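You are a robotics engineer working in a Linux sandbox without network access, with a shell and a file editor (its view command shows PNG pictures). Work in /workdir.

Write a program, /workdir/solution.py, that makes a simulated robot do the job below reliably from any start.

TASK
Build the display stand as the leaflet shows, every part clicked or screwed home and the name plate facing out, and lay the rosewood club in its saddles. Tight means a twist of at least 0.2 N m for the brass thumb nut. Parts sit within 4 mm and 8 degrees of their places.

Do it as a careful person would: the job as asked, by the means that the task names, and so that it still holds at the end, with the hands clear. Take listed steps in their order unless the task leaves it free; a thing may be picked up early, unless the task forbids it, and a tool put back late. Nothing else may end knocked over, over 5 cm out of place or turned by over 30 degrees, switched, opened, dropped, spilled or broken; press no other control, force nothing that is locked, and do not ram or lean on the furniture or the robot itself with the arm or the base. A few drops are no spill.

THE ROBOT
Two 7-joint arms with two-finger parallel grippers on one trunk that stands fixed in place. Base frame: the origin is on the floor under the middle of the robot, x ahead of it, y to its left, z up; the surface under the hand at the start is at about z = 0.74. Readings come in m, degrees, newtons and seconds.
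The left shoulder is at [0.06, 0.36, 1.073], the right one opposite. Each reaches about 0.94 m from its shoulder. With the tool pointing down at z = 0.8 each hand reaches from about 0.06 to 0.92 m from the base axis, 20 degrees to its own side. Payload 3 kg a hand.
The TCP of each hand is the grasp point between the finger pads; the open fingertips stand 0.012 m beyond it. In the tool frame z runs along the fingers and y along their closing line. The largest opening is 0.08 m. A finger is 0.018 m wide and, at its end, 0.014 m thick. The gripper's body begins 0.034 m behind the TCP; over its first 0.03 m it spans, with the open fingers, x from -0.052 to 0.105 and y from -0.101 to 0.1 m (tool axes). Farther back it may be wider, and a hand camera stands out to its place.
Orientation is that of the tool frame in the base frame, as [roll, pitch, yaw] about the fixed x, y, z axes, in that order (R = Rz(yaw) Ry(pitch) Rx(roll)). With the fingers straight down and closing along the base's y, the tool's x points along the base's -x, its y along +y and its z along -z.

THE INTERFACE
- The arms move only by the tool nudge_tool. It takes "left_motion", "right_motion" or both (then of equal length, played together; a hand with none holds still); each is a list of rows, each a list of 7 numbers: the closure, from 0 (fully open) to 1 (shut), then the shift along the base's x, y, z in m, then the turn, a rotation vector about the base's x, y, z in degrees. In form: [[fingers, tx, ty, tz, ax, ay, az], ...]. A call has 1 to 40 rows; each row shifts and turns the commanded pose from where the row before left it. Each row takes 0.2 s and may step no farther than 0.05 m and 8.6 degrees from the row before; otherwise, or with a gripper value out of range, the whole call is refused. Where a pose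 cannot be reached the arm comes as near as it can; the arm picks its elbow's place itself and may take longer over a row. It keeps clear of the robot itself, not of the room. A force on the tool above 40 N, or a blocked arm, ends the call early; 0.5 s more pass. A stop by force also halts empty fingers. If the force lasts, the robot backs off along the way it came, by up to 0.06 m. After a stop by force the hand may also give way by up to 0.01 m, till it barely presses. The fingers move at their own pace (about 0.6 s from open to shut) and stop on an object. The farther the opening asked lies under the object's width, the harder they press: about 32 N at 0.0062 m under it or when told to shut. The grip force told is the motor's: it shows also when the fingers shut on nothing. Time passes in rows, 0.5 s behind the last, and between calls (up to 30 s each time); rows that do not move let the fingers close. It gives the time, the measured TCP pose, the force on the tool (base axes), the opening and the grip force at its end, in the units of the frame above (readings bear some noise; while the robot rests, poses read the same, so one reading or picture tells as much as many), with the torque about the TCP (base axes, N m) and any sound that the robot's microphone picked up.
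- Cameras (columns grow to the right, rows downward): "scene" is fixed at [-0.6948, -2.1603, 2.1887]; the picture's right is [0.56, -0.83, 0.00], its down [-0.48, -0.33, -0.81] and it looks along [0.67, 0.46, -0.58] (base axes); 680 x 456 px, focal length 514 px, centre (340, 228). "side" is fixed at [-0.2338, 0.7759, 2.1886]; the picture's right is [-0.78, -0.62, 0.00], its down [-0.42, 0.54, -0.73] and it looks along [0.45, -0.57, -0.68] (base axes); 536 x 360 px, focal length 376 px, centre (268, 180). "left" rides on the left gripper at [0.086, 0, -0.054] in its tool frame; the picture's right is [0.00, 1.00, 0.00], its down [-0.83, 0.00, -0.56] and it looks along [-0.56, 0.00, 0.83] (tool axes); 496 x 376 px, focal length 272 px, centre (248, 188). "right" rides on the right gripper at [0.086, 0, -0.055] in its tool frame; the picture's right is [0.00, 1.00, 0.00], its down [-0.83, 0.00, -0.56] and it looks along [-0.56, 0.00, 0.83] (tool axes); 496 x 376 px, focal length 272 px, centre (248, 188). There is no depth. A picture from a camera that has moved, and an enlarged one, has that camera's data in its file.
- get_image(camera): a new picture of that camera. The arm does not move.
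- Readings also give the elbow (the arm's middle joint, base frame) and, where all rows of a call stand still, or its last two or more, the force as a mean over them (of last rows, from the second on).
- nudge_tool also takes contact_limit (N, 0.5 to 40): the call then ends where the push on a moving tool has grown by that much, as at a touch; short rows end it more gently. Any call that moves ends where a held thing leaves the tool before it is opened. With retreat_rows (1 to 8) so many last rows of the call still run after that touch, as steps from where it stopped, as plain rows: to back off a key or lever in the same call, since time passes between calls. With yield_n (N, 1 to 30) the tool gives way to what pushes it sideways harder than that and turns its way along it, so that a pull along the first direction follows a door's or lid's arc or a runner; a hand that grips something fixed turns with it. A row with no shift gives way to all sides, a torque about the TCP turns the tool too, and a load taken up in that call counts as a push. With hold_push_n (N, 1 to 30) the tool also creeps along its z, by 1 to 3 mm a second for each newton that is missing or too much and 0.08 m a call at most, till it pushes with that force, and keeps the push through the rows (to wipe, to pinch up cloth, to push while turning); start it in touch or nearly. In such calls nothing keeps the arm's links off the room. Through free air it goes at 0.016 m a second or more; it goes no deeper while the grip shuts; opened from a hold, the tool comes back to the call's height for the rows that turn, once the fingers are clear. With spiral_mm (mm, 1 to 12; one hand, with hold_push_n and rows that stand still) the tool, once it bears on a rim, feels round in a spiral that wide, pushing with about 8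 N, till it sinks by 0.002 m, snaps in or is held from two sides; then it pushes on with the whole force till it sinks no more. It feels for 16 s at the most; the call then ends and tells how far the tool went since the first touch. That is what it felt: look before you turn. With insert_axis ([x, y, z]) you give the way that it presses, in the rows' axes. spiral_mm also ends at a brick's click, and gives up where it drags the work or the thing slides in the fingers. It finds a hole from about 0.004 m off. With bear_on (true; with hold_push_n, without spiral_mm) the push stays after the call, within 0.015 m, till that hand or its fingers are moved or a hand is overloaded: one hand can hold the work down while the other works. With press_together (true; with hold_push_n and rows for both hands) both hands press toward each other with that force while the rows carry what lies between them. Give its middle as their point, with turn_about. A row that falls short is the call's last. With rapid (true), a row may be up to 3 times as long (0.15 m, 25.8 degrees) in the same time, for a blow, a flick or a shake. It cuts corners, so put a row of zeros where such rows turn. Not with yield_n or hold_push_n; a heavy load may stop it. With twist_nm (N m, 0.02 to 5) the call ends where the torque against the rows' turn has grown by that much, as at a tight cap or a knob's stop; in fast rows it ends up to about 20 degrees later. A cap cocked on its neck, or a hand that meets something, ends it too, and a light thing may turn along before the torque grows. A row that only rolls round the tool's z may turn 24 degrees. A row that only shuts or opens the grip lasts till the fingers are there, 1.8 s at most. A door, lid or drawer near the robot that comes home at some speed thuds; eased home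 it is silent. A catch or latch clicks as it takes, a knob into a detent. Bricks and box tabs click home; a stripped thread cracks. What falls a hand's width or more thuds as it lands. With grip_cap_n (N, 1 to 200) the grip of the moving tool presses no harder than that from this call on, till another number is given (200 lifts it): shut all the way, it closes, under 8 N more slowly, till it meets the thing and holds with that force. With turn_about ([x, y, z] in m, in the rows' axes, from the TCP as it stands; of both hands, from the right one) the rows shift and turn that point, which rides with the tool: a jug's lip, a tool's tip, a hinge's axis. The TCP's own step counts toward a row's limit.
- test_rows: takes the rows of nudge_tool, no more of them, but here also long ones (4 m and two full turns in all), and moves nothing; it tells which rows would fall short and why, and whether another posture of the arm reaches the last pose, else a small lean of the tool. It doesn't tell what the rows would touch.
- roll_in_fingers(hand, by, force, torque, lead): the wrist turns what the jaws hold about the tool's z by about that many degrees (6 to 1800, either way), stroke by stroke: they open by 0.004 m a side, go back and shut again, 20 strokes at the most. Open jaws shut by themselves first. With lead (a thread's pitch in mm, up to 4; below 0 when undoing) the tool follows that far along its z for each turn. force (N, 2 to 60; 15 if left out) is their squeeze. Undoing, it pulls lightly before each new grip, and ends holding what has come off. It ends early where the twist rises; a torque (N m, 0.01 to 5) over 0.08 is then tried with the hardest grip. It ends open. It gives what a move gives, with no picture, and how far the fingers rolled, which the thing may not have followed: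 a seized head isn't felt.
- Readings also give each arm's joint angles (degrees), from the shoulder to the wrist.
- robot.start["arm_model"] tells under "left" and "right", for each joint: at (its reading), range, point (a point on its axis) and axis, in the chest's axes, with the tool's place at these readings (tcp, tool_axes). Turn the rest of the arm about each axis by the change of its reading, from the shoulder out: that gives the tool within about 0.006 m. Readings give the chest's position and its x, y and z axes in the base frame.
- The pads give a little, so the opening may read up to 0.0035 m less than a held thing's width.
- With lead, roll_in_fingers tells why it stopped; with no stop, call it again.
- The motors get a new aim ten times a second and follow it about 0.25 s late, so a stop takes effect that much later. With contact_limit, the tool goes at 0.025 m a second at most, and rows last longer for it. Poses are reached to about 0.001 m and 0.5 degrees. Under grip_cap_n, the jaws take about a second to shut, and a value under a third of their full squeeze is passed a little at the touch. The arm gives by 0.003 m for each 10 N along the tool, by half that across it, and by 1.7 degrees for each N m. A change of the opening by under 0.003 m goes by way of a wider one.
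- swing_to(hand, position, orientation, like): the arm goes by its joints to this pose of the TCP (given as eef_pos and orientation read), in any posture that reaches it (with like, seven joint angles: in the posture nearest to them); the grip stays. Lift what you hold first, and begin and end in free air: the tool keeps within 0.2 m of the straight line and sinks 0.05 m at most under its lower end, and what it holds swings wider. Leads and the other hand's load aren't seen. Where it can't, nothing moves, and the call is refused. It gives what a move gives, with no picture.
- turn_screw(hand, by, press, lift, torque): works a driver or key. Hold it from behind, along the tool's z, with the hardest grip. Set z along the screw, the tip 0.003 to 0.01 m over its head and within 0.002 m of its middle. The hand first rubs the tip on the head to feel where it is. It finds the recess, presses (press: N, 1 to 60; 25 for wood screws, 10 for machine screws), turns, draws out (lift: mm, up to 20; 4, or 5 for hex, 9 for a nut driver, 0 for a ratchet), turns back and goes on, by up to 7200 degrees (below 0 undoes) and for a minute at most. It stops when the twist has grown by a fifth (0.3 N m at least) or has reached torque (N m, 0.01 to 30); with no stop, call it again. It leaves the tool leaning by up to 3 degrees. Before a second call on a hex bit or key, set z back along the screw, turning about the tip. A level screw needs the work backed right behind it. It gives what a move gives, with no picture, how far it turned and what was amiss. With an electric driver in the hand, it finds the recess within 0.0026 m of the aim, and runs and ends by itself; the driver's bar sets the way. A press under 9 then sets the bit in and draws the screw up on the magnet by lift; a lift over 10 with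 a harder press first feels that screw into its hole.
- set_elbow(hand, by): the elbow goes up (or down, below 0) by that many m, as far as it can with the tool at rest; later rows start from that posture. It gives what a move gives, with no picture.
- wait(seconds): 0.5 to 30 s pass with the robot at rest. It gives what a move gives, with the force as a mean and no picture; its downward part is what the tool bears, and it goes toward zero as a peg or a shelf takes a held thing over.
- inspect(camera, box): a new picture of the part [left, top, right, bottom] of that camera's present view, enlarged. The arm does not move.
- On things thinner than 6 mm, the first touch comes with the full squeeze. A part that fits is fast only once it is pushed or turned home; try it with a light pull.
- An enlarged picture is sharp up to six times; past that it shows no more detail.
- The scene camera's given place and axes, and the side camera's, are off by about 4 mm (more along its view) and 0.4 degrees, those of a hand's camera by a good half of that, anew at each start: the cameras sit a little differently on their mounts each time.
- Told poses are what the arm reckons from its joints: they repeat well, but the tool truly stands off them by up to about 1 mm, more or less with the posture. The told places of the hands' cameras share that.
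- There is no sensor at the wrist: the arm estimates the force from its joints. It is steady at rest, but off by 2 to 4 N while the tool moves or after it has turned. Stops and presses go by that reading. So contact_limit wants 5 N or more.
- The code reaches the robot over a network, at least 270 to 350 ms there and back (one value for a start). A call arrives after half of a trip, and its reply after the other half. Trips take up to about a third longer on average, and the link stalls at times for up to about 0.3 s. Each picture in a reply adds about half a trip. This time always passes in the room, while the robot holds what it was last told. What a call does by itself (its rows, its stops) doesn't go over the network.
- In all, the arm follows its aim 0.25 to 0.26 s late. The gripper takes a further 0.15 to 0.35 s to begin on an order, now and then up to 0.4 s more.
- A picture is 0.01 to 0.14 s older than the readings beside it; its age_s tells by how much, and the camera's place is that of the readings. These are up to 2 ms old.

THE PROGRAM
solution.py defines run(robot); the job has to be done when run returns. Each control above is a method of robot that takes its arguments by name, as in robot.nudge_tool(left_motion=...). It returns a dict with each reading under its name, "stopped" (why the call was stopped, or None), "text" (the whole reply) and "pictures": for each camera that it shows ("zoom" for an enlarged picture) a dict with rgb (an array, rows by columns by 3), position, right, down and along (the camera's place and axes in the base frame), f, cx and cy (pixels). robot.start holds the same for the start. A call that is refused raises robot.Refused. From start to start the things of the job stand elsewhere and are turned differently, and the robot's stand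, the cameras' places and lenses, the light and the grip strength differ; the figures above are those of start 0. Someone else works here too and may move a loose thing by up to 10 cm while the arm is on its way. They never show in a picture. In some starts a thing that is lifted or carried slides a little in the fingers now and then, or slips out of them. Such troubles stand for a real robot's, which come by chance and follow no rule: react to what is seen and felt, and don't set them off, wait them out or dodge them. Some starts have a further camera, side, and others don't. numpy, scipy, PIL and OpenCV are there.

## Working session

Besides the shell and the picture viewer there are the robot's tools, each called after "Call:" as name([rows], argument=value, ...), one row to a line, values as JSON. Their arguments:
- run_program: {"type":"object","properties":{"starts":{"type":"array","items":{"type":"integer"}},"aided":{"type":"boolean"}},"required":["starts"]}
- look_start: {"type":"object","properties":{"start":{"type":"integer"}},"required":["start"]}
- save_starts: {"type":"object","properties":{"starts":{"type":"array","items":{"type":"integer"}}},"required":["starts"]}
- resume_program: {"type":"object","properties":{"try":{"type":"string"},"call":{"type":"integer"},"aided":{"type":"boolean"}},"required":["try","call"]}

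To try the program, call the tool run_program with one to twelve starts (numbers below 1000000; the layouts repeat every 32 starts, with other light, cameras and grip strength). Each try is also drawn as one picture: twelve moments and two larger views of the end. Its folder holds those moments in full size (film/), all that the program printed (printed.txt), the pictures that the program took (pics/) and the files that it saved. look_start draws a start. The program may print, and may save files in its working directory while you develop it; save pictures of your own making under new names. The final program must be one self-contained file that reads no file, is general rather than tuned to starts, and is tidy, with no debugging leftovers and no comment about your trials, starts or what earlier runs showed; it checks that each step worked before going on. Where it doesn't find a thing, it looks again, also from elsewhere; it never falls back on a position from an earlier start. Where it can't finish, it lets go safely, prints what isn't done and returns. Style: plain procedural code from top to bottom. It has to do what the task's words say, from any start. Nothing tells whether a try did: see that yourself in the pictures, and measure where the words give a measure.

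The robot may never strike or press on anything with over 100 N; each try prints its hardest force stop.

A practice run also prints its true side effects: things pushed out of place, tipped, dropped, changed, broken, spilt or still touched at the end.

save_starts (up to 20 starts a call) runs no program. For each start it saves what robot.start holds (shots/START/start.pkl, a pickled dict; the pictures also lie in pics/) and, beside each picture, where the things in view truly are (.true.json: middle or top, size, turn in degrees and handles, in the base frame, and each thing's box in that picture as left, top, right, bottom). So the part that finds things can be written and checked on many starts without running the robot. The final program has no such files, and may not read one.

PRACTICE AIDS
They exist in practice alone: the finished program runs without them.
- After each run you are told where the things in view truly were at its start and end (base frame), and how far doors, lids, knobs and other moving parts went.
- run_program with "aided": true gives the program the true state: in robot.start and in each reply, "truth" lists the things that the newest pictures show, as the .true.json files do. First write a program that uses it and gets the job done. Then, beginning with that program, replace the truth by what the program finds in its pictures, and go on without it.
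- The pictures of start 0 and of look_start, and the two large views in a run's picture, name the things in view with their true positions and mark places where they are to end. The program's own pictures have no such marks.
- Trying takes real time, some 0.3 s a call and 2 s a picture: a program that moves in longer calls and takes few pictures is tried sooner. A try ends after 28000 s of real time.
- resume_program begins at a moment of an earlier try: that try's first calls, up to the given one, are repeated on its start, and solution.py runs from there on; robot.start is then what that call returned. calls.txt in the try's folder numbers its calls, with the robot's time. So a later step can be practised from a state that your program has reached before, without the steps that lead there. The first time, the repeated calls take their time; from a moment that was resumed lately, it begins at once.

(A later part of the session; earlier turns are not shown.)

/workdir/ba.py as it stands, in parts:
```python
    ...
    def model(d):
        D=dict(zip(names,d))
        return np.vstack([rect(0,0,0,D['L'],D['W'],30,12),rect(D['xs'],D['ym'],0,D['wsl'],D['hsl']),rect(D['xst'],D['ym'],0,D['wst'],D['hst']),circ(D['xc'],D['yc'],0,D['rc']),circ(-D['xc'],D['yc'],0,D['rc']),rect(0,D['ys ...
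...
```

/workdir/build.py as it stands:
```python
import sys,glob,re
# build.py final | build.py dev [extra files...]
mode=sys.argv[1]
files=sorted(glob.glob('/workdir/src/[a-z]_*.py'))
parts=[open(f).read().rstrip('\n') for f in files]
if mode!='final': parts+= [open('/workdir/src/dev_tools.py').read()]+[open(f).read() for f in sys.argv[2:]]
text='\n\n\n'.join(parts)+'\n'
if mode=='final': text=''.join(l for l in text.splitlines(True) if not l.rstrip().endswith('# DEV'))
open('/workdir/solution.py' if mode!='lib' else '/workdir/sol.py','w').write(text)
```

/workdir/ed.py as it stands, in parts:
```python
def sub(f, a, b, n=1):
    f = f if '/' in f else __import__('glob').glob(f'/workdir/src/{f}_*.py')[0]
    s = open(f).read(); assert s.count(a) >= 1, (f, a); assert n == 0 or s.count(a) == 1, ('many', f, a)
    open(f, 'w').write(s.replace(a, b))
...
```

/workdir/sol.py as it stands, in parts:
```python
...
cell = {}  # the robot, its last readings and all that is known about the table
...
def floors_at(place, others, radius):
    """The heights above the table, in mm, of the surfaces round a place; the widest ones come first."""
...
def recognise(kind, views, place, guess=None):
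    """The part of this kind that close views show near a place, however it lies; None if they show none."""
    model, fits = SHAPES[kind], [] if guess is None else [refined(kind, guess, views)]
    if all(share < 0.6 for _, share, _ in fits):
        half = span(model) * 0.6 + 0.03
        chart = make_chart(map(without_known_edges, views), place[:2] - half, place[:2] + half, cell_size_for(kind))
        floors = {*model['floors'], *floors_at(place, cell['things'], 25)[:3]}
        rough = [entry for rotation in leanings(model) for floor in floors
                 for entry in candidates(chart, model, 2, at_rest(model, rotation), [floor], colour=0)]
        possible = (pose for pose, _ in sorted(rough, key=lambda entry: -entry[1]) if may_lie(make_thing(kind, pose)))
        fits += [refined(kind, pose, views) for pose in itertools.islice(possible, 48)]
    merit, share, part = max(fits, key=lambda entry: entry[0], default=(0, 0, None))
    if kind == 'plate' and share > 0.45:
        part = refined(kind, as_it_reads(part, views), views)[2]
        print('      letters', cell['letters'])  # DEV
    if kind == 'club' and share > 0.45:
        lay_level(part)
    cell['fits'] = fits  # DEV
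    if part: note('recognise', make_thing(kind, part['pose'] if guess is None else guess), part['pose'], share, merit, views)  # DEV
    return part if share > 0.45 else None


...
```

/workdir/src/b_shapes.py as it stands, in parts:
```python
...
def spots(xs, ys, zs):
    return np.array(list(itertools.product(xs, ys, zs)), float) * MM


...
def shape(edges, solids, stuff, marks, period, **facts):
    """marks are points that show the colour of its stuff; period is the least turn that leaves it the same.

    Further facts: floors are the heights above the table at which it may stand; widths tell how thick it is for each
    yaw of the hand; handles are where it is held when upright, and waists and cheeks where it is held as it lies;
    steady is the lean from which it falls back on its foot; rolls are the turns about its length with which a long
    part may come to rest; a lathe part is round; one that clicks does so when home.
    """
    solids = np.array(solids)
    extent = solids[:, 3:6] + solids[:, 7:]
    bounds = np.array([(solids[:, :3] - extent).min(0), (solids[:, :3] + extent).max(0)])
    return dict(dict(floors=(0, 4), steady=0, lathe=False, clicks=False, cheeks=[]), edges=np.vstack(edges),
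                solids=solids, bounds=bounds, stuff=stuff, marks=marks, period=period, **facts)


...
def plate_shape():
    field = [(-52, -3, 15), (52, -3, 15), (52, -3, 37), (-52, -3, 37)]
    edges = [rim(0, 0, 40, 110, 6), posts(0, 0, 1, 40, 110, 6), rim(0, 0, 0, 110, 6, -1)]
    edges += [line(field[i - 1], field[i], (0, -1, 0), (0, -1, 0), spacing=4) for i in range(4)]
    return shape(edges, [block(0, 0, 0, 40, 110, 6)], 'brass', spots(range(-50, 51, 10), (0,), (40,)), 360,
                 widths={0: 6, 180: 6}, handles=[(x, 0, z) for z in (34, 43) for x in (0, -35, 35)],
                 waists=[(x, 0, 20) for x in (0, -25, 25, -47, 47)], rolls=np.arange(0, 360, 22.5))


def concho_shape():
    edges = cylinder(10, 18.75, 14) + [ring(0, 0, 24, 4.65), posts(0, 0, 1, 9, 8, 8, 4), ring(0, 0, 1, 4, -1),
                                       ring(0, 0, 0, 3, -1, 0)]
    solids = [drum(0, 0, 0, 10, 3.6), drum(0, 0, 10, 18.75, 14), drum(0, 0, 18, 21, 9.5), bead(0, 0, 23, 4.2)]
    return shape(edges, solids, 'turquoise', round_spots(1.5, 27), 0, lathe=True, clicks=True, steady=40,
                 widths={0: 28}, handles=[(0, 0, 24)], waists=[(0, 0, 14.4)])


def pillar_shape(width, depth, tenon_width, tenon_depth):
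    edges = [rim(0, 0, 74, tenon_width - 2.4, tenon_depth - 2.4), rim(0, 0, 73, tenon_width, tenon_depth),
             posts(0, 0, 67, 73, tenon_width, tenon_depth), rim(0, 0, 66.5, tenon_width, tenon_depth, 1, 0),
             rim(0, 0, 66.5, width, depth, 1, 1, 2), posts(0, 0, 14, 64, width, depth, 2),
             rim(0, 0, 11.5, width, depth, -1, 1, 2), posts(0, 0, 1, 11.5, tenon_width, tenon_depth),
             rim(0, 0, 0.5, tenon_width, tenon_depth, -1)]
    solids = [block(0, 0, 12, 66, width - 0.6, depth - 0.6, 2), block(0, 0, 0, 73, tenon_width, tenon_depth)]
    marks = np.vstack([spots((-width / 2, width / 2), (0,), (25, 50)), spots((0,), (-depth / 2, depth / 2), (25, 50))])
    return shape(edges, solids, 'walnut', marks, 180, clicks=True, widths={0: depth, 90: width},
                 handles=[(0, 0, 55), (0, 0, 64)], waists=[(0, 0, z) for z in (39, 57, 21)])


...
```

```bash
cd /workdir && sed -n 270,296p runs/034_start166/log.txt; ls runs/034_start166 | grep -E "n12[5-9]|n13|n15|snap" ; cat t20.py; cat t10.py; cat src/dev_tools.py
```

```text
        truth silver concho [0.676, -0.135, 0.768] yaw 178.0 tilt 0
      stand plinth v122 share 0.72 rating 0.72 moved [-0.1  0.2 -0.3] [-0.  -0.1 -0.1]
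STEP concho (-110, -42, -10) 1569.7 20:34:54
   snapshot 612 
  plan right seat 0.0 [ 0.6085 -0.4425  0.7439] [75.  0. -0.] [0.6525 0.0838 0.7538] [141.   0.   0.] 0
      look concho v123 share 0.80 rating 0.80 moved [ 0.4 -0.9 -0. ] [-0.  0.  0.]
      look concho v124 share 0.80 rating 0.80 moved [ 0.  0. -0.] [ 0. -0.  0.]
    carry 59 heights [50, 50, 50, 50, 59, 70, 70, 70, 75, 102, 102, 92, 92, 84, 81]
    #622 1593.5 35:11 nudge r  [ 735.6 -149.7  827.3] F [ 0.9  0.4 -1. ] gap 0.0 | stopped in row 35 (right hand): the held thing left the tool
    short [ 0.0835 -0.2332  0.0171] [ 0.1129  0.3037 28.0253] [ 0.9  0.4 -1. ]
! SLIPPED concho 622 [ 0.7356 -0.1497  0.8273] 0.0
        truth silver concho [0.734, -0.194, 0.773] yaw -142.0 tilt 46
      recognise concho v127 share 0.73 rating 122.02 moved [0. 0. 0.] [ 0. -0.  0.]
! examine concho [ 0.7362 -0.1497] (array([ 0.7438, -0.1921,  0.7626]), 45)
   snapshot 628 
  plan right seat 0.02 [ 0.7438 -0.1921  0.7626] [193. -45.   4.] [0.6525 0.0838 0.7538] [141.   0.   0.] 0
      look concho v128 share 0.77 rating 0.77 moved [0.4 0.7 0.2] [-0. -0.  0.]
      look concho v129 share 0.73 rating 0.73 moved [-0.   0.2  0.3] [ 0. -0.  0.]
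        truth silver concho [0.747, -0.19, 0.767] yaw -157.0 tilt 0
      recognise concho v132 share 0.29 rating -2.53 moved [-1.  13.5 17. ] [  75.3 -137.6   15.1]
! examine concho [ 0.7345 -0.194 ] None
    again plinth [ 1.5888  0.6265 -0.0974] (0.6, 0.62)
    again leaflet [-0.0076 -8.0393 -0.1689] (0.79, 0.9)
    again brass tray [ 0.4173 -1.8198 -1.0963] (0.61, 0.81)
    again pillar tray [-0.3568 -0.0554  0.0355] (0.7, 0.73)
    again club [-0.0433 -0.4762  0.4773] (0.81, 0.8)
      recognise concho v153 share 0.26 rating -11.25 moved [ 0. -0. -0.] [-0.  0. -0.]
n127_recognise.pkl
n128_look.pkl
n129_look.pkl
n132_recognise.pkl
n153_recognise.pkl
n156_recognise.pkl
n159_recognise.pkl
from t17 import *
# t20.py RUN SNAP kind x y view-numbers... : re-run recognise offline
run,snap,kind=sys.argv[1],int(sys.argv[2]),sys.argv[3]; load(run,snap)
place=np.array([float(sys.argv[4]),float(sys.argv[5]),0]); 
views=[dict(load_view(f'runs/{run}/v{int(n):03d}.pkl'),n=999) for n in sys.argv[6:]]
cell['things']=[t for t in cell['things'] if t['kind']!=kind]
place[2]=cell['table']+floors_at(place,cell['things'],0)[0]*MM+0.01
t0=time.time(); part=recognise(kind,views,place); print('time',time.time()-t0, 'floors',floors_at(place,cell['things'],25)[:3])
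fits=sorted(cell['fits'],key=lambda f:-f[0])
for m,s,p in fits[:6]: print(round(m),round(s,2),middle(p),round(lean(p['pose'])),round(heading(p['pose'][:3,0])))
print([(t['name'],t['centre'],t.get('tilt'),t.get('yaw')) for t in views[0]['truth'] or [] if NAMES.get(t['name'],t['name'])==kind])
montage([cv2.resize(draw(v,[fits[0][2]],1,cell['things']),(496,376)) for v in views],3)
b=max(range(len(cell['fits'])),key=lambda i:cell['fits'][i][0]); print('ranks of good',[i for i,f in enumerate(cell['fits']) if f[0]>0.7*cell['fits'][b][0]][:10],'of',len(cell['fits']))
print('euler',Rotation.from_matrix(fits[0][2]['pose'][:3,:3]).as_euler('xyz',degrees=True)); pickle.dump(fits[0][2]['pose'],open('pose.pkl','wb'))
from sol import *
import sys
cell.update(table=0.74,things=[])
ims=[]
for a in sys.argv[2:]:
    n=pickle.load(open(f'runs/{sys.argv[1]}/n{a}.pkl','rb'))
    v=load_view(f'runs/{sys.argv[1]}/v{n["views"][-1]:03d}.pkl')
    th=dict(n['thing'],pose=n['pose'])
    im=draw(v,[th],1.0,n['others']); ims.append(cv2.resize(im,(496,376)))
    print(a,round(n['share'],2),len(visible_edges(th,v,n['others'])[0]))
montage(ims,min(len(ims),3))
import pickle, time
np.set_printoptions(suppress=True, linewidth=200, precision=4)
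NAMES = {'walnut plinth': 'plinth', 'red leather panel': 'panel', 'wooden token': 'token', 'silver washer': 'washer', 'name plate': 'plate', 'rosewood club': 'club', 'brass thumb nut': 'nut', 'silver concho': 'concho'}
VERBOSE = [1]
import builtins, os
def print(*a, **k):
    if 'robot' not in cell: return builtins.print(*a, **k)
    with open('log.txt', 'a') as f: builtins.print(*a, file=f)
    t = str(a[0])
    if t.startswith(('Not done', 'The stand', '!')): builtins.print(*a)
def watch(T):
    seen = cell.setdefault('truth', [])
    for t in T:
        if 'yaw' in t and not any(o['name'] == t['name'] and np.abs(np.subtract(o['centre'], t['centre'])).max() < 0.003 and abs(o['tilt'] - t['tilt']) < 3 for o in seen):
            held = [p for p in cell['things'] if 'held' in p and p['kind'] == NAMES.get(t['name'], t['name'])]
            if cell['reading']['time_s'] > 100 and not held: print('        truth', t['name'], t['centre'], 'yaw', t['yaw'], 'tilt', t['tilt'])
            seen.append(t)
class Spy:
    def __init__(self, robot): self.robot, self.start, self.Refused = robot, robot.start, robot.Refused; self.n = 0
    def __getattr__(self, name):
        def call(**k):
            self.n += 1
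            r = getattr(self.robot, name)(**k)
            if r.get('truth') and r.get('pictures'): cell['last truth'] = r['truth']; watch(r['truth'])
            return r
        return call
real_run = run
def trace(name, arguments, reply):
    cell['calls'] = cell.get('calls', 0) + 1
    opts = {k: v for k, v in arguments.items() if 'motion' not in k}
    h = arguments.get('hand') or ('left' if 'left_motion' in arguments else 'right')
    known = ('eef_pos', 'orientation', 'ft_force', 'mean force', 'wrist_torque', 'finger_gap', 'grasp_force', 'joint angles', 'elbow', 'chest position', 'chest axes', 'time_s', 'truth', 'stops so far', 'head pan, tilt')
    extra = [l for l in reply['text'].split('\n') if l.strip() and not l.split(':')[0].endswith(known) and 'joints allow' not in l]
    extra = ' '.join(extra).replace('the force on the tool changed by as much as was asked', 'TOUCH').replace("; the commanded pose now lies on the row's line, as far along as the tool got", '').replace('; the commanded pose is now the measured one', '')
    if VERBOSE[0] > 1 or (VERBOSE[0] and (extra or reply['stopped']) and 'twist_nm' not in opts):
        print('   ', f"#{cell['robot'].n}", round(reply['time_s'], 1), time.strftime('%M:%S'), name[:5], h[0], ' '.join(f'{k[:6]}={np.round(v, 3) if k != "hand" else ""}' for k, v in opts.items()), (reading(h, 'eef_pos') * 1e3).round(1), 'F', reading(h, 'ft_force'), 'gap', round(reply[h + '_finger_gap'] * 1e3, 1), '|', extra[:330])
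def truth_things(T):
    out = []
    for t in T:
        kind = NAMES.get(t['name'], t['name'])
        if kind not in SHAPES: continue
        z = t['foot_top_z'][0]
        if kind == 'plinth': z += 0.024
        if kind == 'club': z = t['centre'][2] - 0.034
        if kind in SHAPES: out.append(dict(kind=kind, model=SHAPES[kind], pose=frame([*t['centre'][:2], z], turn('z', t['yaw'])), tilt=t['tilt']))
    return out
def shot(h, name, box=None):
    r = cell['robot'].get_image(camera=h) if box is None else cell['robot'].inspect(camera=h, box=box)
    pic = list(r['pictures'].values())[0]
    pic['tool'] = tool(h); pic['gap'] = float(reading(h, 'finger_gap')); pic['truth'] = r.get('truth'); pic['hand'] = h
    cv2.imwrite(name + '.png', pic['rgb'][:, :, ::-1]); pickle.dump(pic, open(name + '.pkl', 'wb'))
    return r
NOMINAL = frame((0.0857, 0, -0.0548), np.array([(0, 1, 0), (-0.8269, 0, -0.5623), (-0.5623, 0, 0.8269)]).T)
def keep(view, picture, hand):
    cell['shots'] = n = cell.get('shots', 0) + 1
    view['n'] = n
    pickle.dump(dict(rgb=picture['rgb'], f=picture['f'], cx=picture['cx'], cy=picture['cy'], tool=view['tool'], gap=float(reading(hand, 'finger_gap')), hand=hand, mount=cell['mount'][hand], truth=cell.get('last truth')), open(f'v{n:03d}.pkl', 'wb'))
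def load_view(f):
    p = pickle.load(open(f, 'rb'))
    cell.setdefault('mount', {h: NOMINAL for h in HANDS})
    if 'mount' in p: cell['mount'][p['hand']] = p['mount']
    v = make_view(p['hand'], p, p['tool'], p['gap']); v['rgb'] = p['rgb']; v['gap'] = p['gap']; v['hand'] = p['hand']; v['truth'] = p.get('truth')
    return v
def draw(view, items, sc=1.0, others=()):
    im = view['image'].clip(0, 255).astype(np.uint8)[:, :, ::-1].copy() if 'rgb' not in view else view['rgb'][:, :, ::-1].copy()
    im[~view['clear']] = im[~view['clear']] // 2 + np.array([0, 0, 60], np.uint8)
    im = cv2.resize(im, None, fx=sc, fy=sc, interpolation=cv2.INTER_CUBIC)
    for thing in items:
        P, T = visible_edges(thing, view, [o for o in others if o is not thing]); pose = thing['pose']
        for u in project(view, carry_points(pose, P)):
            cv2.circle(im, (int((u[0] * sc - .5) * 16), int((u[1] * sc - .5) * 16)), 10, (0, 255, 0), -1, cv2.LINE_AA, 4)
    return im
def montage(ims, cols, name='m.png'):
    ims = list(ims) + [ims[0] * 0] * (-len(ims) % cols)
    cv2.imwrite(name, np.vstack([np.hstack(ims[i:i + cols]) for i in range(0, len(ims), cols)]))
def report():
    print('table', cell['table'], 'top', cell['table top'][:, 0].min(0), cell['table top'][:, 0].max(0))
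    for t in cell['things']: print('   ', t['kind'], (t['pose'][:3, 3] * 1e3).round(1), round(heading(t['pose'][:3, 0]), 1), t.get('note', ())[:2])
def note(what, thing, pose, share, rating, views):
    d = inverse(thing['pose']) @ pose
    print(f"      {what} {thing['kind']} v{views[-1].get('n')} share {share:.2f} rating {rating:.2f} moved", (d[:3, 3] * 1e3).round(1), Rotation.from_matrix(d[:3, :3]).as_rotvec(degrees=True).round(1))
    pickle.dump(dict(what=what, thing=thing, pose=pose, share=share, views=[v.get('n') for v in views], others=[o for o in cell['things'] if o['kind'] != thing['kind'] or apart(o['pose'], thing['pose']) > 0.02], table=cell['table']), open(f"n{views[-1].get('n'):03d}_{what}.pkl", 'wb'))

def snapshot(tag=''):
    n = cell['robot'].n
    state = {k: v for k, v in cell.items() if k not in ('robot', 'rated', 'overview', 'fits', 'fresh')}
    state['overview'] = [(v['n'], v['stop']) for v in cell['overview']]; state['home'] = cell.get('home', os.getcwd())
    state['overview'] = [(v.get('file', os.path.abspath(f"v{v['n']:03d}.pkl")), v['stop']) for v in cell['overview']]
    pickle.dump(state, open(f's{n:03d}.pkl', 'wb'))
    print('   snapshot', n, tag)
def restore(robot, folder, n):
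    cell.update(pickle.load(open(f'/workdir/runs/{folder}/s{n:03d}.pkl', 'rb')))
    cell.update(robot=Spy(robot), reading=robot.start); cell['robot'].n = n
    mounts = dict(cell['mount']); views = []
    for f, stop in cell['overview']:
        if not f.startswith('/workdir'): f = f'/workdir/runs/{folder}/' + os.path.basename(f)
        views.append(dict(load_view(f), stop=stop, file=f, n=0))
    cell['overview'] = views; cell['mount'] = mounts
    for t in cell['things']: t['model'] = SHAPES[t['kind']]; t.setdefault('fast', False)
    for kind, foot, _ in cell['done']: join_stand(kind, np.array(foot) * MM)
    import glob
    cell.setdefault('at first', pickle.load(open(sorted(glob.glob(f'/workdir/runs/{folder}/s*.pkl'))[0], 'rb'))['things'])

def judge(robot):
    T = []
    for cam in ('scene', 'side', 'left', 'right'):
        try: r = robot.get_image(camera=cam)
        except robot.Refused: continue
        for t in r.get('truth') or []:
            if 'yaw' in t and not any(o['name'] == t['name'] and np.abs(np.subtract(o['centre'], t['centre'])).max() < 0.003 for o in T): T.append(t)
    P = [t for t in T if t['name'] == 'walnut plinth']
    if not P: return
    into = inverse(frame([*P[0]['centre'][:2], P[0]['foot_top_z'][0] + 0.024], turn('z', P[0]['yaw']))); out = []
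    for kind, foot, _ in ALL_STEPS:
        want = np.array(foot) * MM + SHAPES[kind]['bounds'].mean(0)
        c = [(np.linalg.norm(carry_points(into, t['centre']) - want), t) for t in T if NAMES.get(t['name'], t['name']) == kind]
        if not c: out.append(kind + ' unseen'); continue
        d, t = min(c, key=lambda e: e[0]); per = SHAPES[kind]['period']
        spin = wrap(t['yaw'] - P[0]['yaw'], per) if per else 0
        if d > 0.0028 or t['tilt'] > 3 or abs(spin) > 3: out.append(f"{kind} off {((carry_points(into, t['centre']) - want) * 1e3).round(1)} tilt {t['tilt']} spin {spin}")
    print('! JUDGE', out)
ALL_STEPS = list(STEPS)
def run(robot):
    real_run(Spy(robot)); judge(robot)
```

```bash
cd /workdir && cat src/d_vision.py
```

```text
# ---------------------------------------------------------------- pictures, and fitting shapes to them

FOOTPRINT = np.array([(x, y, z) for x in (-1, 1) for y in (-1, 1) for z in (-1, 1)])


def finger_edges(gap):
    """The sharp edges of both fingertips that a hand's own camera sees, in the tool frame."""
    ends = [((8.88, 9.51, 8.42), (9.09, 9.41, -5.66)), ((9.6, 8.07, -5.7), (-8.36, 8.06, -5.76)),
            ((10.58, 1.4, 8.36), (8.32, 8.95, 10.55)), ((-8.37, 0.15, -5.35), (-8.54, 6.98, -5.46)),
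            ((8.68, 14.44, 8.33), (8.9, 14.43, -5.18))]
    edges = np.vstack([line(start, end, (1, 0, 0), (0, 0, -1), spacing=0.7) for start, end in ends])
    edges[:, 1] += gap / 2
    return np.vstack([edges, edges * np.r_[1, -1, 1, 1, -1, np.ones(8)]])


def finger_mask(view, gap):
    """True where the hand's own fingers don't hide the room."""
    mask = np.ones(view['image'].shape[:2], np.uint8)
    for side in (-1, 1):
        tip = FOOTPRINT * (10.5, 8, 9.5) + (0.5, 7.3, 2.5)
        shank = np.vstack([FOOTPRINT * (10, 4, 1) + (0, 11, -6), FOOTPRINT * (13, 13, 1) + (0, 24, -46)])
        for box in (tip, shank):
            pixels = project(view, carry_points(view['tool'], (box * MM + (0, gap / 2, 0)) * (1, side, 1)))
            cv2.fillConvexPoly(mask, cv2.convexHull(pixels.astype(np.int32)), 0)
    return mask > 0


def make_view(hand, picture, tool_now, gap):
    image = cv2.GaussianBlur(picture['rgb'].astype(np.float32), (0, 0), 0.8)
    view = dict(image=image, tool=tool_now, pose=tool_now @ cell['mount'][hand], f=picture['f'],
                centre=np.array([picture['cx'], picture['cy']]), gap=gap)
    view['clear'] = finger_mask(view, gap)
    return view


def take_view(hand, around=None):
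    """A picture from a hand's camera, enlarged so that it just holds the given points if there are any."""
    if around is None:
        picture = cell['robot'].get_image(camera=hand)['pictures'][hand]
    else:
        f, size = cell['lens'][hand]
        pixels = project(dict(pose=tool(hand) @ cell['mount'][hand], f=f, centre=size / 2), around)
        low, high = np.clip(pixels.min(0), 0, size), np.clip(pixels.max(0), 0, size)
        half = size / 2 * max(((high - low) / size).max(), 0.2)
        middle = np.clip((low + high) / 2, half, size - half)
        box = np.r_[middle - half, middle + half].round().astype(int).tolist()
        picture = cell['robot'].inspect(camera=hand, box=box)['pictures']['zoom']
    view = make_view(hand, picture, tool(hand), finger_gap(hand))
    keep(view, picture, hand)  # DEV
    return view


def project(view, points):
    seen = (np.asarray(points) - view['pose'][:3, 3]) @ view['pose'][:3, :3]
    return view['centre'] + view['f'] * seen[..., :2] / np.maximum(seen[..., 2:], 1e-3)


def sample(image, pixels):
    """The image's values at an array of rows of pixel places."""
    spots = np.clip(pixels - 0.5, -1e4, 1e4).astype(np.float32)
    return cv2.remap(image, spots[..., 0], spots[..., 1], cv2.INTER_LINEAR, borderMode=cv2.BORDER_REPLICATE)


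def in_view(view, pixels, margin=3):
    height, width = view['clear'].shape
    inside = np.all((pixels > margin) & (pixels < np.array([width, height]) - margin), axis=-1)
    columns, rows = np.clip(pixels, 0, (width - 1, height - 1)).astype(int).transpose(-1, *range(pixels.ndim - 1))
    return inside & view['clear'][rows, columns]


def hidden_by(model, points, eye):
    """Which points have the shape between them and the eye, all given in the shape's own frame."""
    rays = unit(eye - points) + 1e-9
    crossings = (model['bounds'][:, None] - points) / rays
    enter = np.maximum(crossings.min(0).max(1), 0.0015)
    leave = np.minimum(crossings.max(0).min(1), np.linalg.norm(eye - points, axis=1))
    hidden = enter < leave
    if hidden.any():
        probes = points[hidden] + rays[hidden] * np.geomspace(enter[hidden], leave[hidden], 18)[..., None]
        hidden[hidden] = distance_to(model['solids'], probes).min(0) < -0.0003
    return hidden


def outline(model, pose, eye):
    """The places and tangents, in the shape's own frame, of its edges that show from eye."""
    eye, edges = carry_points(inverse(pose), eye), model['edges']
    rays, rounding = unit(eye - edges[:, :3]), edges[:, 12:]
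    face_a, face_b = (edges[:, 6:9] * rays).sum(1), (edges[:, 9:12] * rays).sum(1)
    outward = unit(np.cross(edges[:, 3:6], rays))
    outward *= np.sign((outward * (edges[:, 6:9] + edges[:, 9:12])).sum(1, keepdims=True))
    distance = np.linalg.norm(eye - edges[:, :3], axis=1, keepdims=True)
    places = edges[:, :3] + outward * rounding / np.sqrt(np.maximum(1 - (rounding / distance) ** 2, 0.1))
    shown = np.where(rounding[:, 0] > 0, face_a * face_b < 0, np.maximum(face_a, face_b) > 0.1)
    shown &= np.abs((edges[:, 3:6] * rays).sum(1)) < 0.95
    places, tangents = places[shown], edges[shown, 3:6]
    free = ~hidden_by(model, places, eye)
    return places[free], tangents[free]


def in_sight(view, points, others):
    """Which points are in the picture, and neither behind the fingers nor behind one of the other things."""
    free = in_view(view, project(view, points))
    for other in others:
        into = inverse(other['pose'])
        eye = carry_points(into, view['pose'][:3, 3])
        free[free] = ~hidden_by(other['model'], carry_points(into, points[free]), eye)
    return free


def visible_edges(thing, view, others):
    places, tangents = outline(thing['model'], thing['pose'], view['pose'][:3, 3])
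    free = in_sight(view, carry_points(thing['pose'], places), others)
    return places[free], tangents[free]


def search_edges(view, points, tangents, reach):
    """Seeks the likeliest step in colour across each edge point, up to reach (m) to each side.

    Gives the gap to it in m at the point's depth, how that gap changes as the point moves, and the step's strength.
    """
    pixels = project(view, points)
    along = unit(project(view, points + 1e-4 * tangents) - pixels)
    across = np.c_[-along[:, 1], along[:, 0]]
    seen = (points - view['pose'][:3, 3]) @ view['pose'][:3, :3]
    scale = view['f'] / seen[:, 2]
    span = max(reach * np.median(scale), 1.5)
    steps = np.arange(-np.ceil(span) - 1, np.ceil(span) + 1.1, 0.5)
    lines = pixels[:, None] + steps[:, None] * across[:, None]
    profile = sum(sample(view['image'], lines + shift * along[:, None]) for shift in (-1.5, 0, 1.5)) / 3
    slope = np.linalg.norm(profile[:, 2:] - profile[:, :-2], axis=2) / np.sqrt(profile[:, 1:-1].mean(2) / 128 + 0.15)
    before, middle, after, steps = slope[:, :-2], slope[:, 1:-1], slope[:, 2:], steps[2:-2]
    merit = np.sqrt(middle) * ((middle >= before) & (middle >= after)) * np.exp(-(steps / span) ** 2)
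    best = np.arange(len(points)), merit.argmax(1)
    bend = np.minimum(before[best] - 2 * middle[best] + after[best], -1e-6)
    found = steps[best[1]] + 0.5 * np.clip(0.5 * (before[best] - after[best]) / bend, -1, 1)
    gradient = np.c_[across, -(across * seen[:, :2]).sum(1) / seen[:, 2]] @ view['pose'][:3, :3].T
    return found / scale, gradient, middle[best] * (merit[best] > 0), scale


def draw_onto(pose, shown, doubt, reaches):
    """Draws a pose onto the edges in the pictures; gives it with the share of the edges that were found.

    shown lists (view, places, tangents). doubt tells how far the pose may be off: along its own axes in mm,
    and about them in degrees. reaches are the search widths of the rounds, in mm.
    """
    shown = [entry for entry in shown if len(entry[1]) > 5]
    if not shown:
        return pose, 0.0
    doubt, moved = np.r_[np.array(doubt[:3]) * MM, np.radians(doubt[3:])], np.zeros(6)
    for reach in reaches:
        gaps, slopes, strengths, blurs = [], [], [], []
        for view, places, tangents in shown:
            gap, gradient, strength, scale = search_edges(
                view, carry_points(pose, places), tangents @ pose[:3, :3].T, reach * MM)
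            gradient = gradient @ pose[:3, :3]
            gaps.append(gap)
            slopes.append(np.c_[gradient, np.cross(places, gradient)])
            strengths.append(strength)
            blurs.append(np.hypot(0.5 / scale, 0.15 * MM))
        gaps, slopes, strengths, blurs = map(np.concatenate, (gaps, slopes, strengths, blurs))
        trust, spread = np.clip((strengths - 2) / 8, 0, 1), np.maximum(blurs, 0.25 * reach * MM)
        step = np.zeros(6)
        for _ in range(5):
            weights = 0.2 * trust / (spread ** 2 + (gaps - slopes @ step) ** 2)
            step = np.linalg.solve(slopes.T * weights @ slopes + np.diag(doubt ** -2),
                                   slopes.T * weights @ gaps - moved * doubt ** -2)
        moved += step
        pose = pose @ frame(step[:3], Rotation.from_rotvec(step[3:]).as_matrix())
    return pose, float(np.mean(trust * np.exp(-0.5 * ((gaps - slopes @ step) / (1.3 * blurs)) ** 2)))


def fit(thing, views, others, doubt, reaches=(4, 2.5, 1.5, 1), nudges=()):
    """The pose near the thing's own that suits the views best, and the share of its edges that show there.

    nudges are further poses to begin from, given in the thing's own frame.
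    """
    def shown_at(pose):
        return [(view, *visible_edges(dict(thing, pose=pose), view, others)) for view in views]

    shown, fits = shown_at(thing['pose']), []
    for start in [thing['pose']] + [thing['pose'] @ nudge for nudge in nudges]:
        turned = np.linalg.norm(turn_between(thing['pose'], start)) > 10
        fits.append(draw_onto(start, shown_at(start) if turned else shown, doubt, reaches))
    return max(fits, key=lambda found: found[1])


def edge_count(thing, views, others):
    return sum(len(visible_edges(thing, view, others)[0]) for view in views)


def tint_error(colours, stuff):
    """How far each colour lies outside the range of a stuff; 1 is far."""
    (red, green, blue), (low, high) = np.moveaxis(colours, -1, 0), np.transpose(COLOURS[stuff])
    total = red + green + blue + 1
    seen = np.stack([(red - green) / total, (green - blue) / total, total / 3], -1)
    cell['seen'] = seen  # DEV
    return (np.maximum(np.maximum(low - seen, seen - high), 0) / (0.05, 0.05, 50)).sum(-1)


def colour_error(thing, views, others):
    points, colours = carry_points(thing['pose'], thing['model']['marks']), []
    for view in views:
        free = in_sight(view, points, [thing] + others)
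        colours += list(sample(view['image'], project(view, points)[None])[0][free])
    return float(tint_error(np.median(colours, axis=0), thing['model']['stuff'])) if colours else 0.5


def corrected_mount(mount, views):
    """The camera's true place on its hand, going by where the fingers show in close views."""
    into, shown = inverse(mount), []
    for view in views:
        edges = finger_edges(view['gap'])
        own = dict(view, pose=np.eye(4), clear=np.ones_like(view['clear']))
        places = carry_points(into, edges[:, :3])
        inside = in_view(own, project(own, places), margin=25)
        shown.append((own, places[inside], edges[inside, 3:6] @ into[:3, :3].T))
    starts = itertools.product((-2.5, 0, 2.5), (-2.5, 0, 2.5), (-4, 0, 4))
    fits = [draw_onto(frame(np.array(start) * MM), shown, (3, 3, 3, 0.25, 0.25, 0.25), (2, 1.2, 0.8, 0.5, 0.4))
            for start in starts]
    error, share = max(fits, key=lambda found: found[1])
    return mount @ inverse(error), share


def calibrate(hand):
    start = cell['robot'].start
    picture = start['pictures'][hand]
    told = frame(picture['position'], np.transpose([picture['right'], picture['down'], picture['along']]))
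    cell['mount'][hand] = inverse(frame(start[f'{hand}_eef_pos'], turn('xyz', start[f'{hand}_orientation']))) @ told
    cell['lens'][hand] = picture['f'], np.array(picture['rgb'].shape[1::-1], float)
    views = []
    for gap, sides in ((0.016, [(-1, 1)]), (WIDEST, [(-1,), (1,)])):
        gap = set_gap(hand, gap)
        tip = FOOTPRINT * 0.015 + (0, gap / 2 + 0.007, 0.003)
        for group in sides:
            views.append(take_view(hand, carry_points(tool(hand), np.vstack([tip * (1, side, 1) for side in group]))))
    cell['mount'][hand], share = corrected_mount(cell['mount'][hand], views)
    return share
```

```bash
cd /workdir && python t10.py 034_start166 127_recognise 128_look 129_look 132_recognise 153_recognise; sed -n 620,640p runs/034_start166/calls.txt | cut -c1-200
```

```text
127_recognise 0.73 79
128_look 0.77 110
129_look 0.73 111
132_recognise 0.29 137
153_recognise 0.26 111
620 1584.0 s nudge_tool
621 1585.6 s nudge_tool
622 1593.5 s nudge_tool
623 1598.7 s nudge_tool
624 1599.0 s inspect
625 1603.4 s nudge_tool
626 1603.7 s inspect
627 1608.8 s nudge_tool
628 1609.1 s inspect
629 1619.3 s nudge_tool
630 1621.1 s swing_to
631 1621.4 s test_rows
632 1621.8 s test_rows
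633 1630.1 s nudge_tool
634 1630.4 s inspect
635 1633.5 s nudge_tool
636 1633.8 s inspect
637 1637.8 s nudge_tool
638 1639.3 s nudge_tool
639 1641.3 s nudge_tool
640 1644.0 s nudge_tool
```

View /workdir/m.png

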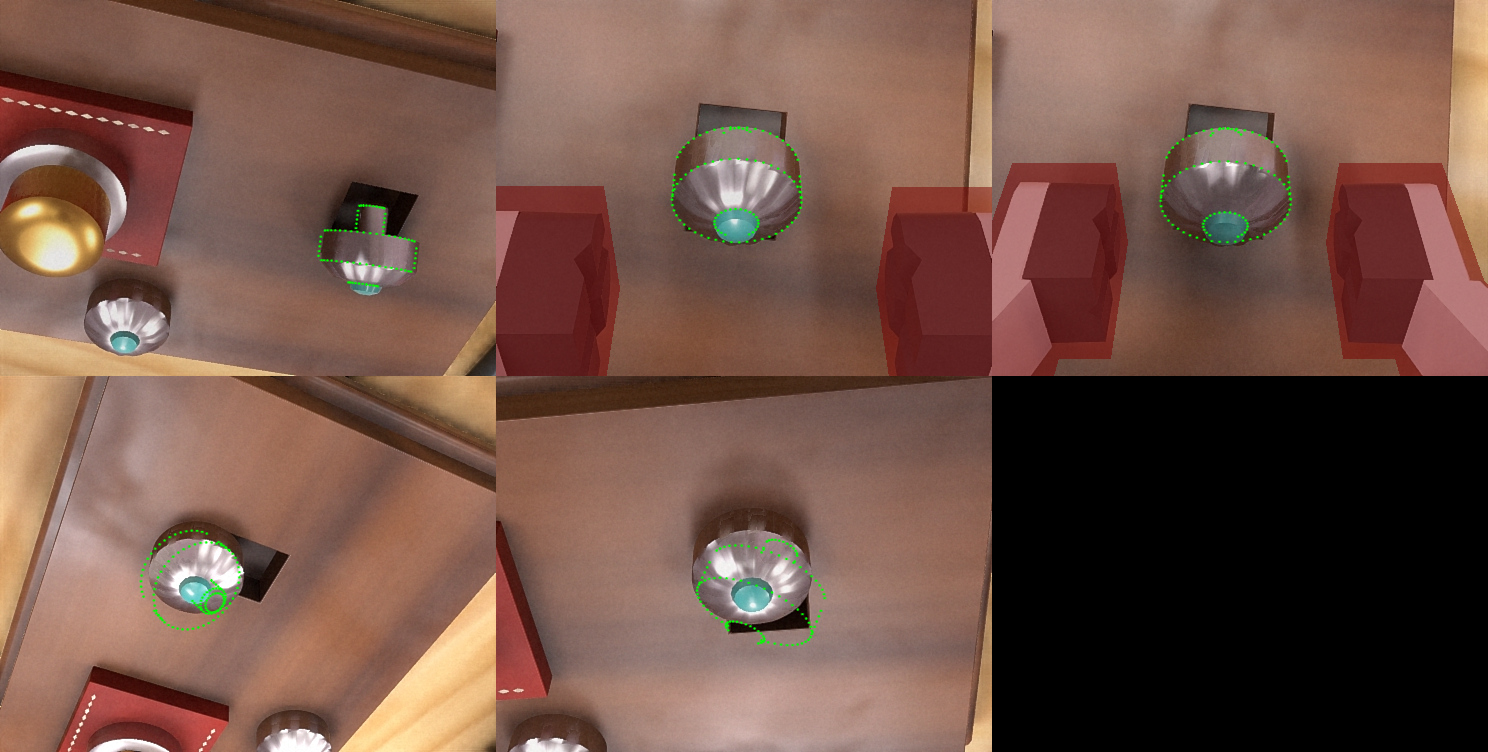

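```bash
cd /workdir && cp -r src src_v7 && cat ed.py && python - <<'E'
from ed import *
sub('b', """    steady is the lean from which it falls back on its foot; rolls are the turns about its length with which a long
    part may come to rest; a lathe part is round; one that clicks does so when home.""",
"""    steady is the lean from which it falls back on its foot; rolls are the turns about its length with which a long
    part may come to rest; tenon is how far it can sink into a hole; a lathe part is round; one that clicks does so
    when home.""")
sub('b', """    return dict(dict(floors=(0, 4), steady=0, lathe=False, clicks=False, cheeks=[]), edges=np.vstack(edges),
                solids=solids, bounds=bounds, stuff=stuff, marks=marks, period=period, **facts)""",
"""    return dict(dict(floors=(0, 4), steady=0, tenon=0, lathe=False, clicks=False, cheeks=[]), edges=np.vstack(edges),
                solids=solids, bounds=bounds, stuff=stuff, marks=marks, period=period, **facts)""")
sub('b', """'brass', spots(range(-50, 51, 10), (0,), (40,)), 360,
""", """'brass', spots(range(-50, 51, 10), (0,), (40,)), 360, tenon=12,
""")
sub('b', """lathe=True, clicks=True, steady=40,
                 widths={0: 28},""", """lathe=True, clicks=True, steady=40,
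                 tenon=10, widths={0: 28},""")
sub('b', """180, clicks=True, widths={0: depth, 90: width},""", """180, clicks=True, tenon=11.5, widths={0: depth, 90: width},""")
sub('e', """        floors = {*model['floors'], *floors_at(place, cell['things'], 25)[:3]}
""", """        floors = {*model['floors'], *floors_at(place, cell['things'], 25)[:3]}
        floors |= {floor - model['tenon'] for floor in floors if floor > 20}
""")
E
python build.py lib && python t20.py 034_start166 628 concho 0.7345 -0.194 130 131 132; grep -n "truth walnut\|stand plinth\|STEP\|stroke\b" runs/034_start166/log.txt | awk 'NR<140' | cut -c1-130 | grep -v "share 0.[0-9]* rating 0.[0-9]* moved \[ *-\?0\.[0-9]* \+-\?0\.[0-9]* " | head -80
```

```text
def sub(f, a, b, n=1):
    f = f if '/' in f else __import__('glob').glob(f'/workdir/src/{f}_*.py')[0]
    s = open(f).read(); assert s.count(a) >= 1, (f, a); assert n == 0 or s.count(a) == 1, ('many', f, a)
    open(f, 'w').write(s.replace(a, b))
def replace_def(f, name, text):
    import re
    f = f if '/' in f else __import__('glob').glob(f'/workdir/src/{f}_*.py')[0]
    s = open(f).read()
    m = re.search(r'^def ' + name + r'\(.*?(?=^\S|\Z)', s[s.index('def ' + name + '('):] if False else s, re.S | re.M)
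    start = m.start(); rest = s[start:]
    m2 = re.search(r'\n\n\n(?=\S)', rest); end = start + (m2.start() if m2 else len(rest))
    open(f, 'w').write(s[:start] + text.strip('\n') + (s[end:] if m2 else '\n'))
      recognise concho v999 share 0.81 rating 161.11 moved [ 0. -0.  0.] [ 0. -0. -0.]
time 3.928093433380127 floors [23]
161 0.81 [ 0.7462 -0.1901  0.7667] 0 -132
161 0.8 [ 0.7462 -0.1901  0.7667] 0 0
116 0.58 [ 0.7463 -0.1901  0.768 ] 179 0
108 0.56 [ 0.7463 -0.19    0.768 ] 179 156
35 0.45 [ 0.748  -0.1895  0.7649] 50 -67
23 0.39 [ 0.7486 -0.1887  0.7647] 66 -58
[('silver concho', [0.747, -0.19, 0.767], 0, -157.0), ('silver concho', [0.676, -0.135, 0.768], 0, 178.0)]
ranks of good [0, 1, 3] of 48
euler [   0.1603    0.0785 -132.1102]
20:STEP panel (0, 12, 0) 93.7 20:04:09
35:STEP washer (85, 12, 8) 170.5 20:04:57
53:STEP washer (-85, 12, 8) 209.8 20:05:28
70:      stand plinth v44 share 0.69 rating 0.69 moved [0.5 1.2 2. ] [ 0.  -0.2 -0.1]
80:STEP nut (85, 12, 17) 315.7 20:07:16
87:      stand plinth v51 share 0.76 rating 0.76 moved [-0.5 -1.5 -1.4] [ 0.   0.2 -0.2]
92:      stroke 200 sum 200 0 -0.23
93:      stroke 200 sum 400 0 -0.3
94:      stroke 200 sum 600 0 -0.27
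95:      stroke 200 sum 800 0 -0.33
96:      stroke 200 sum 1000 0 -0.34
97:      stroke 200 sum 1200 0 -0.29
98:      stroke 200 sum 1400 0 -0.21
99:      stroke 45 sum 1445 0 0.04
100:      stroke 45 sum 1490 0 -0.1
101:      stroke 45 sum 1535 0 -0.01
102:      stroke 45 sum 1580 0 0.01
103:      stroke 45 sum 1625 0 -0.05
104:      stroke 45 sum 1670 0 -0.13
105:      stroke 45 sum 1715 0 -0.02
106:      stroke 45 sum 1760 0 -0.11
107:      stroke 45 sum 1805 0 0.03
108:      stroke 45 sum 1850 0 -0.05
109:      stroke 45 sum 1895 0 -0.04
110:      stroke 45 sum 1940 0 0.16
111:      stroke 45 sum 1985 1 0.13
112:      stroke 45 sum 2030 2 0.18
113:      stroke 45 sum 2075 3 0.31
114:      stroke 45 sum 2120 4 0.16
115:      stroke 45 sum 2165 5 0.28
116:      stroke 45 sum 2210 6 0.09
119:STEP nut (-85, 12, 17) 668.6 20:15:50
140:      stroke 200 sum 200 0 -0.04
141:      stroke 200 sum 400 0 -0.07
142:      stroke 200 sum 600 0 -0.02
143:      stroke 200 sum 800 0 -0.03
144:      stroke 200 sum 1000 0 0.0
145:      stroke 200 sum 1200 0 -0.03
146:      stroke 45 sum 1245 0 0.09
147:      stroke 45 sum 1290 0 0.0
148:      stroke 45 sum 1335 0 0.09
149:      stroke 45 sum 1380 0 0.03
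150:      stroke 45 sum 1425 0 0.1
151:      stroke 45 sum 1470 0 0.08
152:      stroke 45 sum 1515 0 0.03
153:      stroke 45 sum 1560 0 0.12
154:      stroke 45 sum 1605 0 -0.11
155:      stroke 45 sum 1650 0 0.16
156:      stroke 45 sum 1695 0 0.1
157:      stroke 45 sum 1740 0 0.09
158:      stroke 45 sum 1785 0 0.17
159:      stroke 45 sum 1830 0 0.11
160:      stroke 45 sum 1875 0 0.12
161:      stroke 45 sum 1920 0 0.04
162:      stroke 45 sum 1965 1 0.23
164:      stroke 45 sum 2010 2 0.01
165:        truth walnut plinth [0.706, -0.022, 0.764] yaw -84.0 tilt 0
171:      stand plinth v64 share 0.11 rating 0.11 moved [-1.4 -1.2 -1.1] [ 0.1  0.4 -0.5]
184:      stroke 45 sum 45 0 0.0
185:      stroke 45 sum 90 0 0.03
186:      stroke 45 sum 135 1 0.08
187:      stroke 45 sum 180 2 0.39
188:      stroke 45 sum 225 3 0.45
189:      stroke 45 sum 270 4 0.35
190:      stroke 45 sum 315 5 0.33
191:      stroke 45 sum 360 6 0.25
194:STEP token (0, 12, 0) 1258.8 20:28:09
220:STEP plate (0, -44, -12) 1370.3 20:31:38
245:      stand plinth v112 share 0.61 rating 0.61 moved [-1.2 -0.3  0.3] [ 0.   0.1 -0.1]
256:STEP concho (110, -42, -10) 1523.2 20:34:11
263:      stand plinth v119 share 0.70 rating 0.70 moved [-0.2 -1.6 -2.1] [-0.1 -0.  -0. ]
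272:STEP concho (-110, -42, -10) 1569.7 20:34:54
```

```bash
cd /workdir && sed -n 119,140p runs/034_start166/log.txt | cut -c1-200; sed -n 160,194p runs/034_start166/log.txt | cut -c1-220; grep -n -B12 -A22 "truth walnut" runs/034_start167/log.txt | cut -c1-220 | head -80; grep -l "truth walnut" runs/03[0-4]*/log.txt
```

```text
STEP nut (-85, 12, 17) 668.6 20:15:50
   snapshot 267 
  plan right table 0.63 [ 0.8421 -0.1853  0.7399] [15. 10.  0.] [ 0.494  -0.111   0.7399] [75. 10. -0.] 0
      look nut v56 share 0.82 rating 0.82 moved [ 0.  -0.1 -0.1] [-0.  0. -0.]
      look nut v57 share 0.69 rating 0.69 moved [-0.3 -0.  -0. ] [ 0. -0. -0.]
    carry 41 heights [41, 58, 58, 66, 66, 58, 64, 76, 74, 72, 64]
      SLID nut 0.76 0.88
      held nut v58 share 0.88 rating 0.88 moved [-1.   0.2  0.9] [-0.3 -2.3 -0. ]
    #281 703.9 16:29 nudge r contac=6 [ 494.5 -110.   755.9] F [ 1.4 -0.5 -0.4] gap 26.0 | stopped in row 7 (right hand): TOUCH
   snapshot 283 
  plan left seat 0.0 [ 0.494  -0.1116  0.7399] [-90.  -0.   0.] [0.7307 0.0638 0.7794] [-73.   0.  -0.] 0
        truth brass thumb nut [0.495, -0.11, 0.748] yaw -155.0 tilt 0
      look nut v59 share 0.83 rating 0.83 moved [ 0.6 -1.   0.1] [-0.  0.  0.]
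      look nut v60 share 0.75 rating 0.75 moved [ 0.5 -0.1  0.2] [-0.  0.  0.]
    carry 29 heights [47, 67, 66, 64, 58, 58, 81, 81]
      held nut v61 share 0.69 rating 0.69 moved [ 0.1 -0.5 -0. ] [ 0.1 -0.4  0. ]
      stand plinth v61 share 0.66 rating 0.66 moved [0.3 0.1 2.2] [ 0.  -0.1 -0.1]
      held nut v63 share 0.87 rating 0.87 moved [-0.6 -0.1  0.9] [-0.  -0.9 -0. ]
      stand plinth v63 share 0.67 rating 0.67 moved [0.1 0.5 0.4] [-0.1 -0.   0.1]
    #300 742.7 17:13 nudge l contac=6 [731.9  62.9 802.3] F [-0.3 -0.9 -1.1] gap 25.8 | stopped in row 4 (left hand): TOUCH
    strokes -100 100 7.0
      stroke 200 sum 200 0 -0.04
      stroke 45 sum 1875 0 0.12
      stroke 45 sum 1920 0 0.04
      stroke 45 sum 1965 1 0.23
    #396 1031.3 24:03 nudge l  [733.2  62.1 796.3] F [-0.1  0.6  0.7] gap 0.0 | stopped in row 13 (left hand): the held thing left the tool
      stroke 45 sum 2010 2 0.01
        truth walnut plinth [0.706, -0.022, 0.764] yaw -84.0 tilt 0
        truth red leather panel [0.719, -0.021, 0.768] yaw 96.0 tilt 0
        truth silver washer [0.727, -0.105, 0.776] yaw 79.0 tilt 0
        truth silver washer [0.71, 0.063, 0.776] yaw 99.0 tilt 0
        truth brass thumb nut [0.71, 0.064, 0.789] yaw 74.0 tilt 0
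        truth brass thumb nut [0.727, -0.105, 0.789] yaw -33.0 tilt 0
      stand plinth v64 share 0.11 rating 0.11 moved [-1.4 -1.2 -1.1] [ 0.1  0.4 -0.5]
    again plinth [-15.3428   0.247   -1.4675] (0.65, 0.63)
    again leaflet [-3.2705  8.3182  0.2197] (0.81, 0.86)
    again brass tray [ 0.521  -1.9183 -0.7926] (0.59, 0.77)
    again pillar tray [-0.2916 -0.0993  0.7303] (0.62, 0.7)
    again club [-0.0189  0.2631 -0.4217] (0.67, 0.74)
      recognise nut v85 share 0.70 rating 100.25 moved [-0.3 -1.2  1.9] [0.2 1.  0. ]
! examine nut [0.7112 0.064 ] (array([0.71  , 0.0638, 0.7829]), 1)
   snapshot 447 
  plan left seat 0.0 [0.71   0.0638 0.7829] [-70.  -1.   0.] [0.7112 0.064  0.781 ] [-70.  -0.  -0.] 0
      look nut v86 share 0.85 rating 0.85 moved [-0.1  0.2 -0.1] [-0.  -0.3  0. ]
      look nut v87 share 0.73 rating 0.73 moved [-0.5 -0.   0.1] [-0. -0. -0.]
    strokes -100 100 1.9
      stroke 45 sum 45 0 0.0
      stroke 45 sum 90 0 0.03
      stroke 45 sum 135 1 0.08
      stroke 45 sum 180 2 0.39
      stroke 45 sum 225 3 0.45
      stroke 45 sum 270 4 0.35
      stroke 45 sum 315 5 0.33
      stroke 45 sum 360 6 0.25
      screwed nut v88 share 0.82 rating 0.82 moved [-0.8 -0.9  1. ] [ 0. -0.  0.]
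      stand plinth v89 share 0.63 rating 0.63 moved [-0.4  0.6  0.1] [0.  0.1 0.8]
STEP token (0, 12, 0) 1258.8 20:28:09
101-      stroke 45 sum 1626 0 -0.06
102-      stroke 45 sum 1671 0 -0.02
103-      stroke 45 sum 1716 0 0.1
104-      stroke 45 sum 1761 0 0.07
105-      stroke 45 sum 1806 0 0.19
106-      stroke 45 sum 1851 0 0.12
107-      stroke 45 sum 1896 0 0.0
108-      stroke 45 sum 1941 1 0.33
109-      stroke 45 sum 1986 2 0.39
110-      stroke 45 sum 2031 3 0.22
111-    #259 670.2 17:35 nudge r  [ 806.4 -106.7  794.8] F [ 0.  -3.5  2.1] gap 0.0 | stopped in row 13 (right hand): the held thing left the tool
112-      stroke 45 sum 2076 4 0.02
113:        truth walnut plinth [0.766, -0.019, 0.764] yaw -88.0 tilt 0
114-        truth red leather panel [0.779, -0.019, 0.768] yaw 92.0 tilt 0
115-        truth silver washer [0.775, 0.066, 0.776] yaw 115.0 tilt 0
116-        truth silver washer [0.782, -0.104, 0.776] yaw -172.0 tilt 0
117-        truth brass thumb nut [0.782, -0.104, 0.789] yaw 140.0 tilt 0
118-      stand plinth v51 share 0.15 rating 0.15 moved [-0.7  0.3  0.2] [-0.  -0.1  0.2]
119-    again plinth [-17.6238   0.4801  -0.4234] (0.68, 0.86)
120-    again leaflet [-0.3667  0.487   1.2878] (0.81, 1.08)
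121-    again brass tray [-0.2492  0.44   -0.2936] (0.63, 0.77)
122-    again pillar tray [-0.3601 -0.008   0.4791] (0.7, 0.71)
123-    again club [0.0154 0.238  0.5702] (0.81, 1.03)
124-      recognise nut v72 share 0.83 rating 132.08 moved [0.1 0.3 0.3] [0.1 0.1 0. ]
125-! examine nut [ 0.7821 -0.1036] (array([ 0.7824, -0.1036,  0.7816]), 0)
126-   snapshot 309 
127-  plan right seat 0.0 [ 0.7824 -0.1036  0.7816] [62.  0. -0.] [ 0.7821 -0.1036  0.7813] [62.  0.  0.] 0
128-      look nut v73 share 0.91 rating 0.91 moved [ 0.2 -0.   0.1] [0. 0. 0.]
129-      look nut v74 share 0.87 rating 0.87 moved [ 0.2 -0.1  0.1] [0. 0. 0.]
130-    strokes -100 100 0.5
131-      stroke 45 sum 45 1 0.41
132-      stroke 45 sum 90 2 0.45
133-      stroke 45 sum 135 3 0.35
134-      stroke 45 sum 180 4 0.21
135-      stroke 45 sum 225 5 0.4
runs/030_start102/log.txt
runs/030_start103/log.txt
runs/030_start77/log.txt
runs/030_start96/log.txt
runs/032_start146/log.txt
runs/033_start130/log.txt
runs/034_start166/log.txt
runs/034_start167/log.txt
runs/034_start168/log.txt
```

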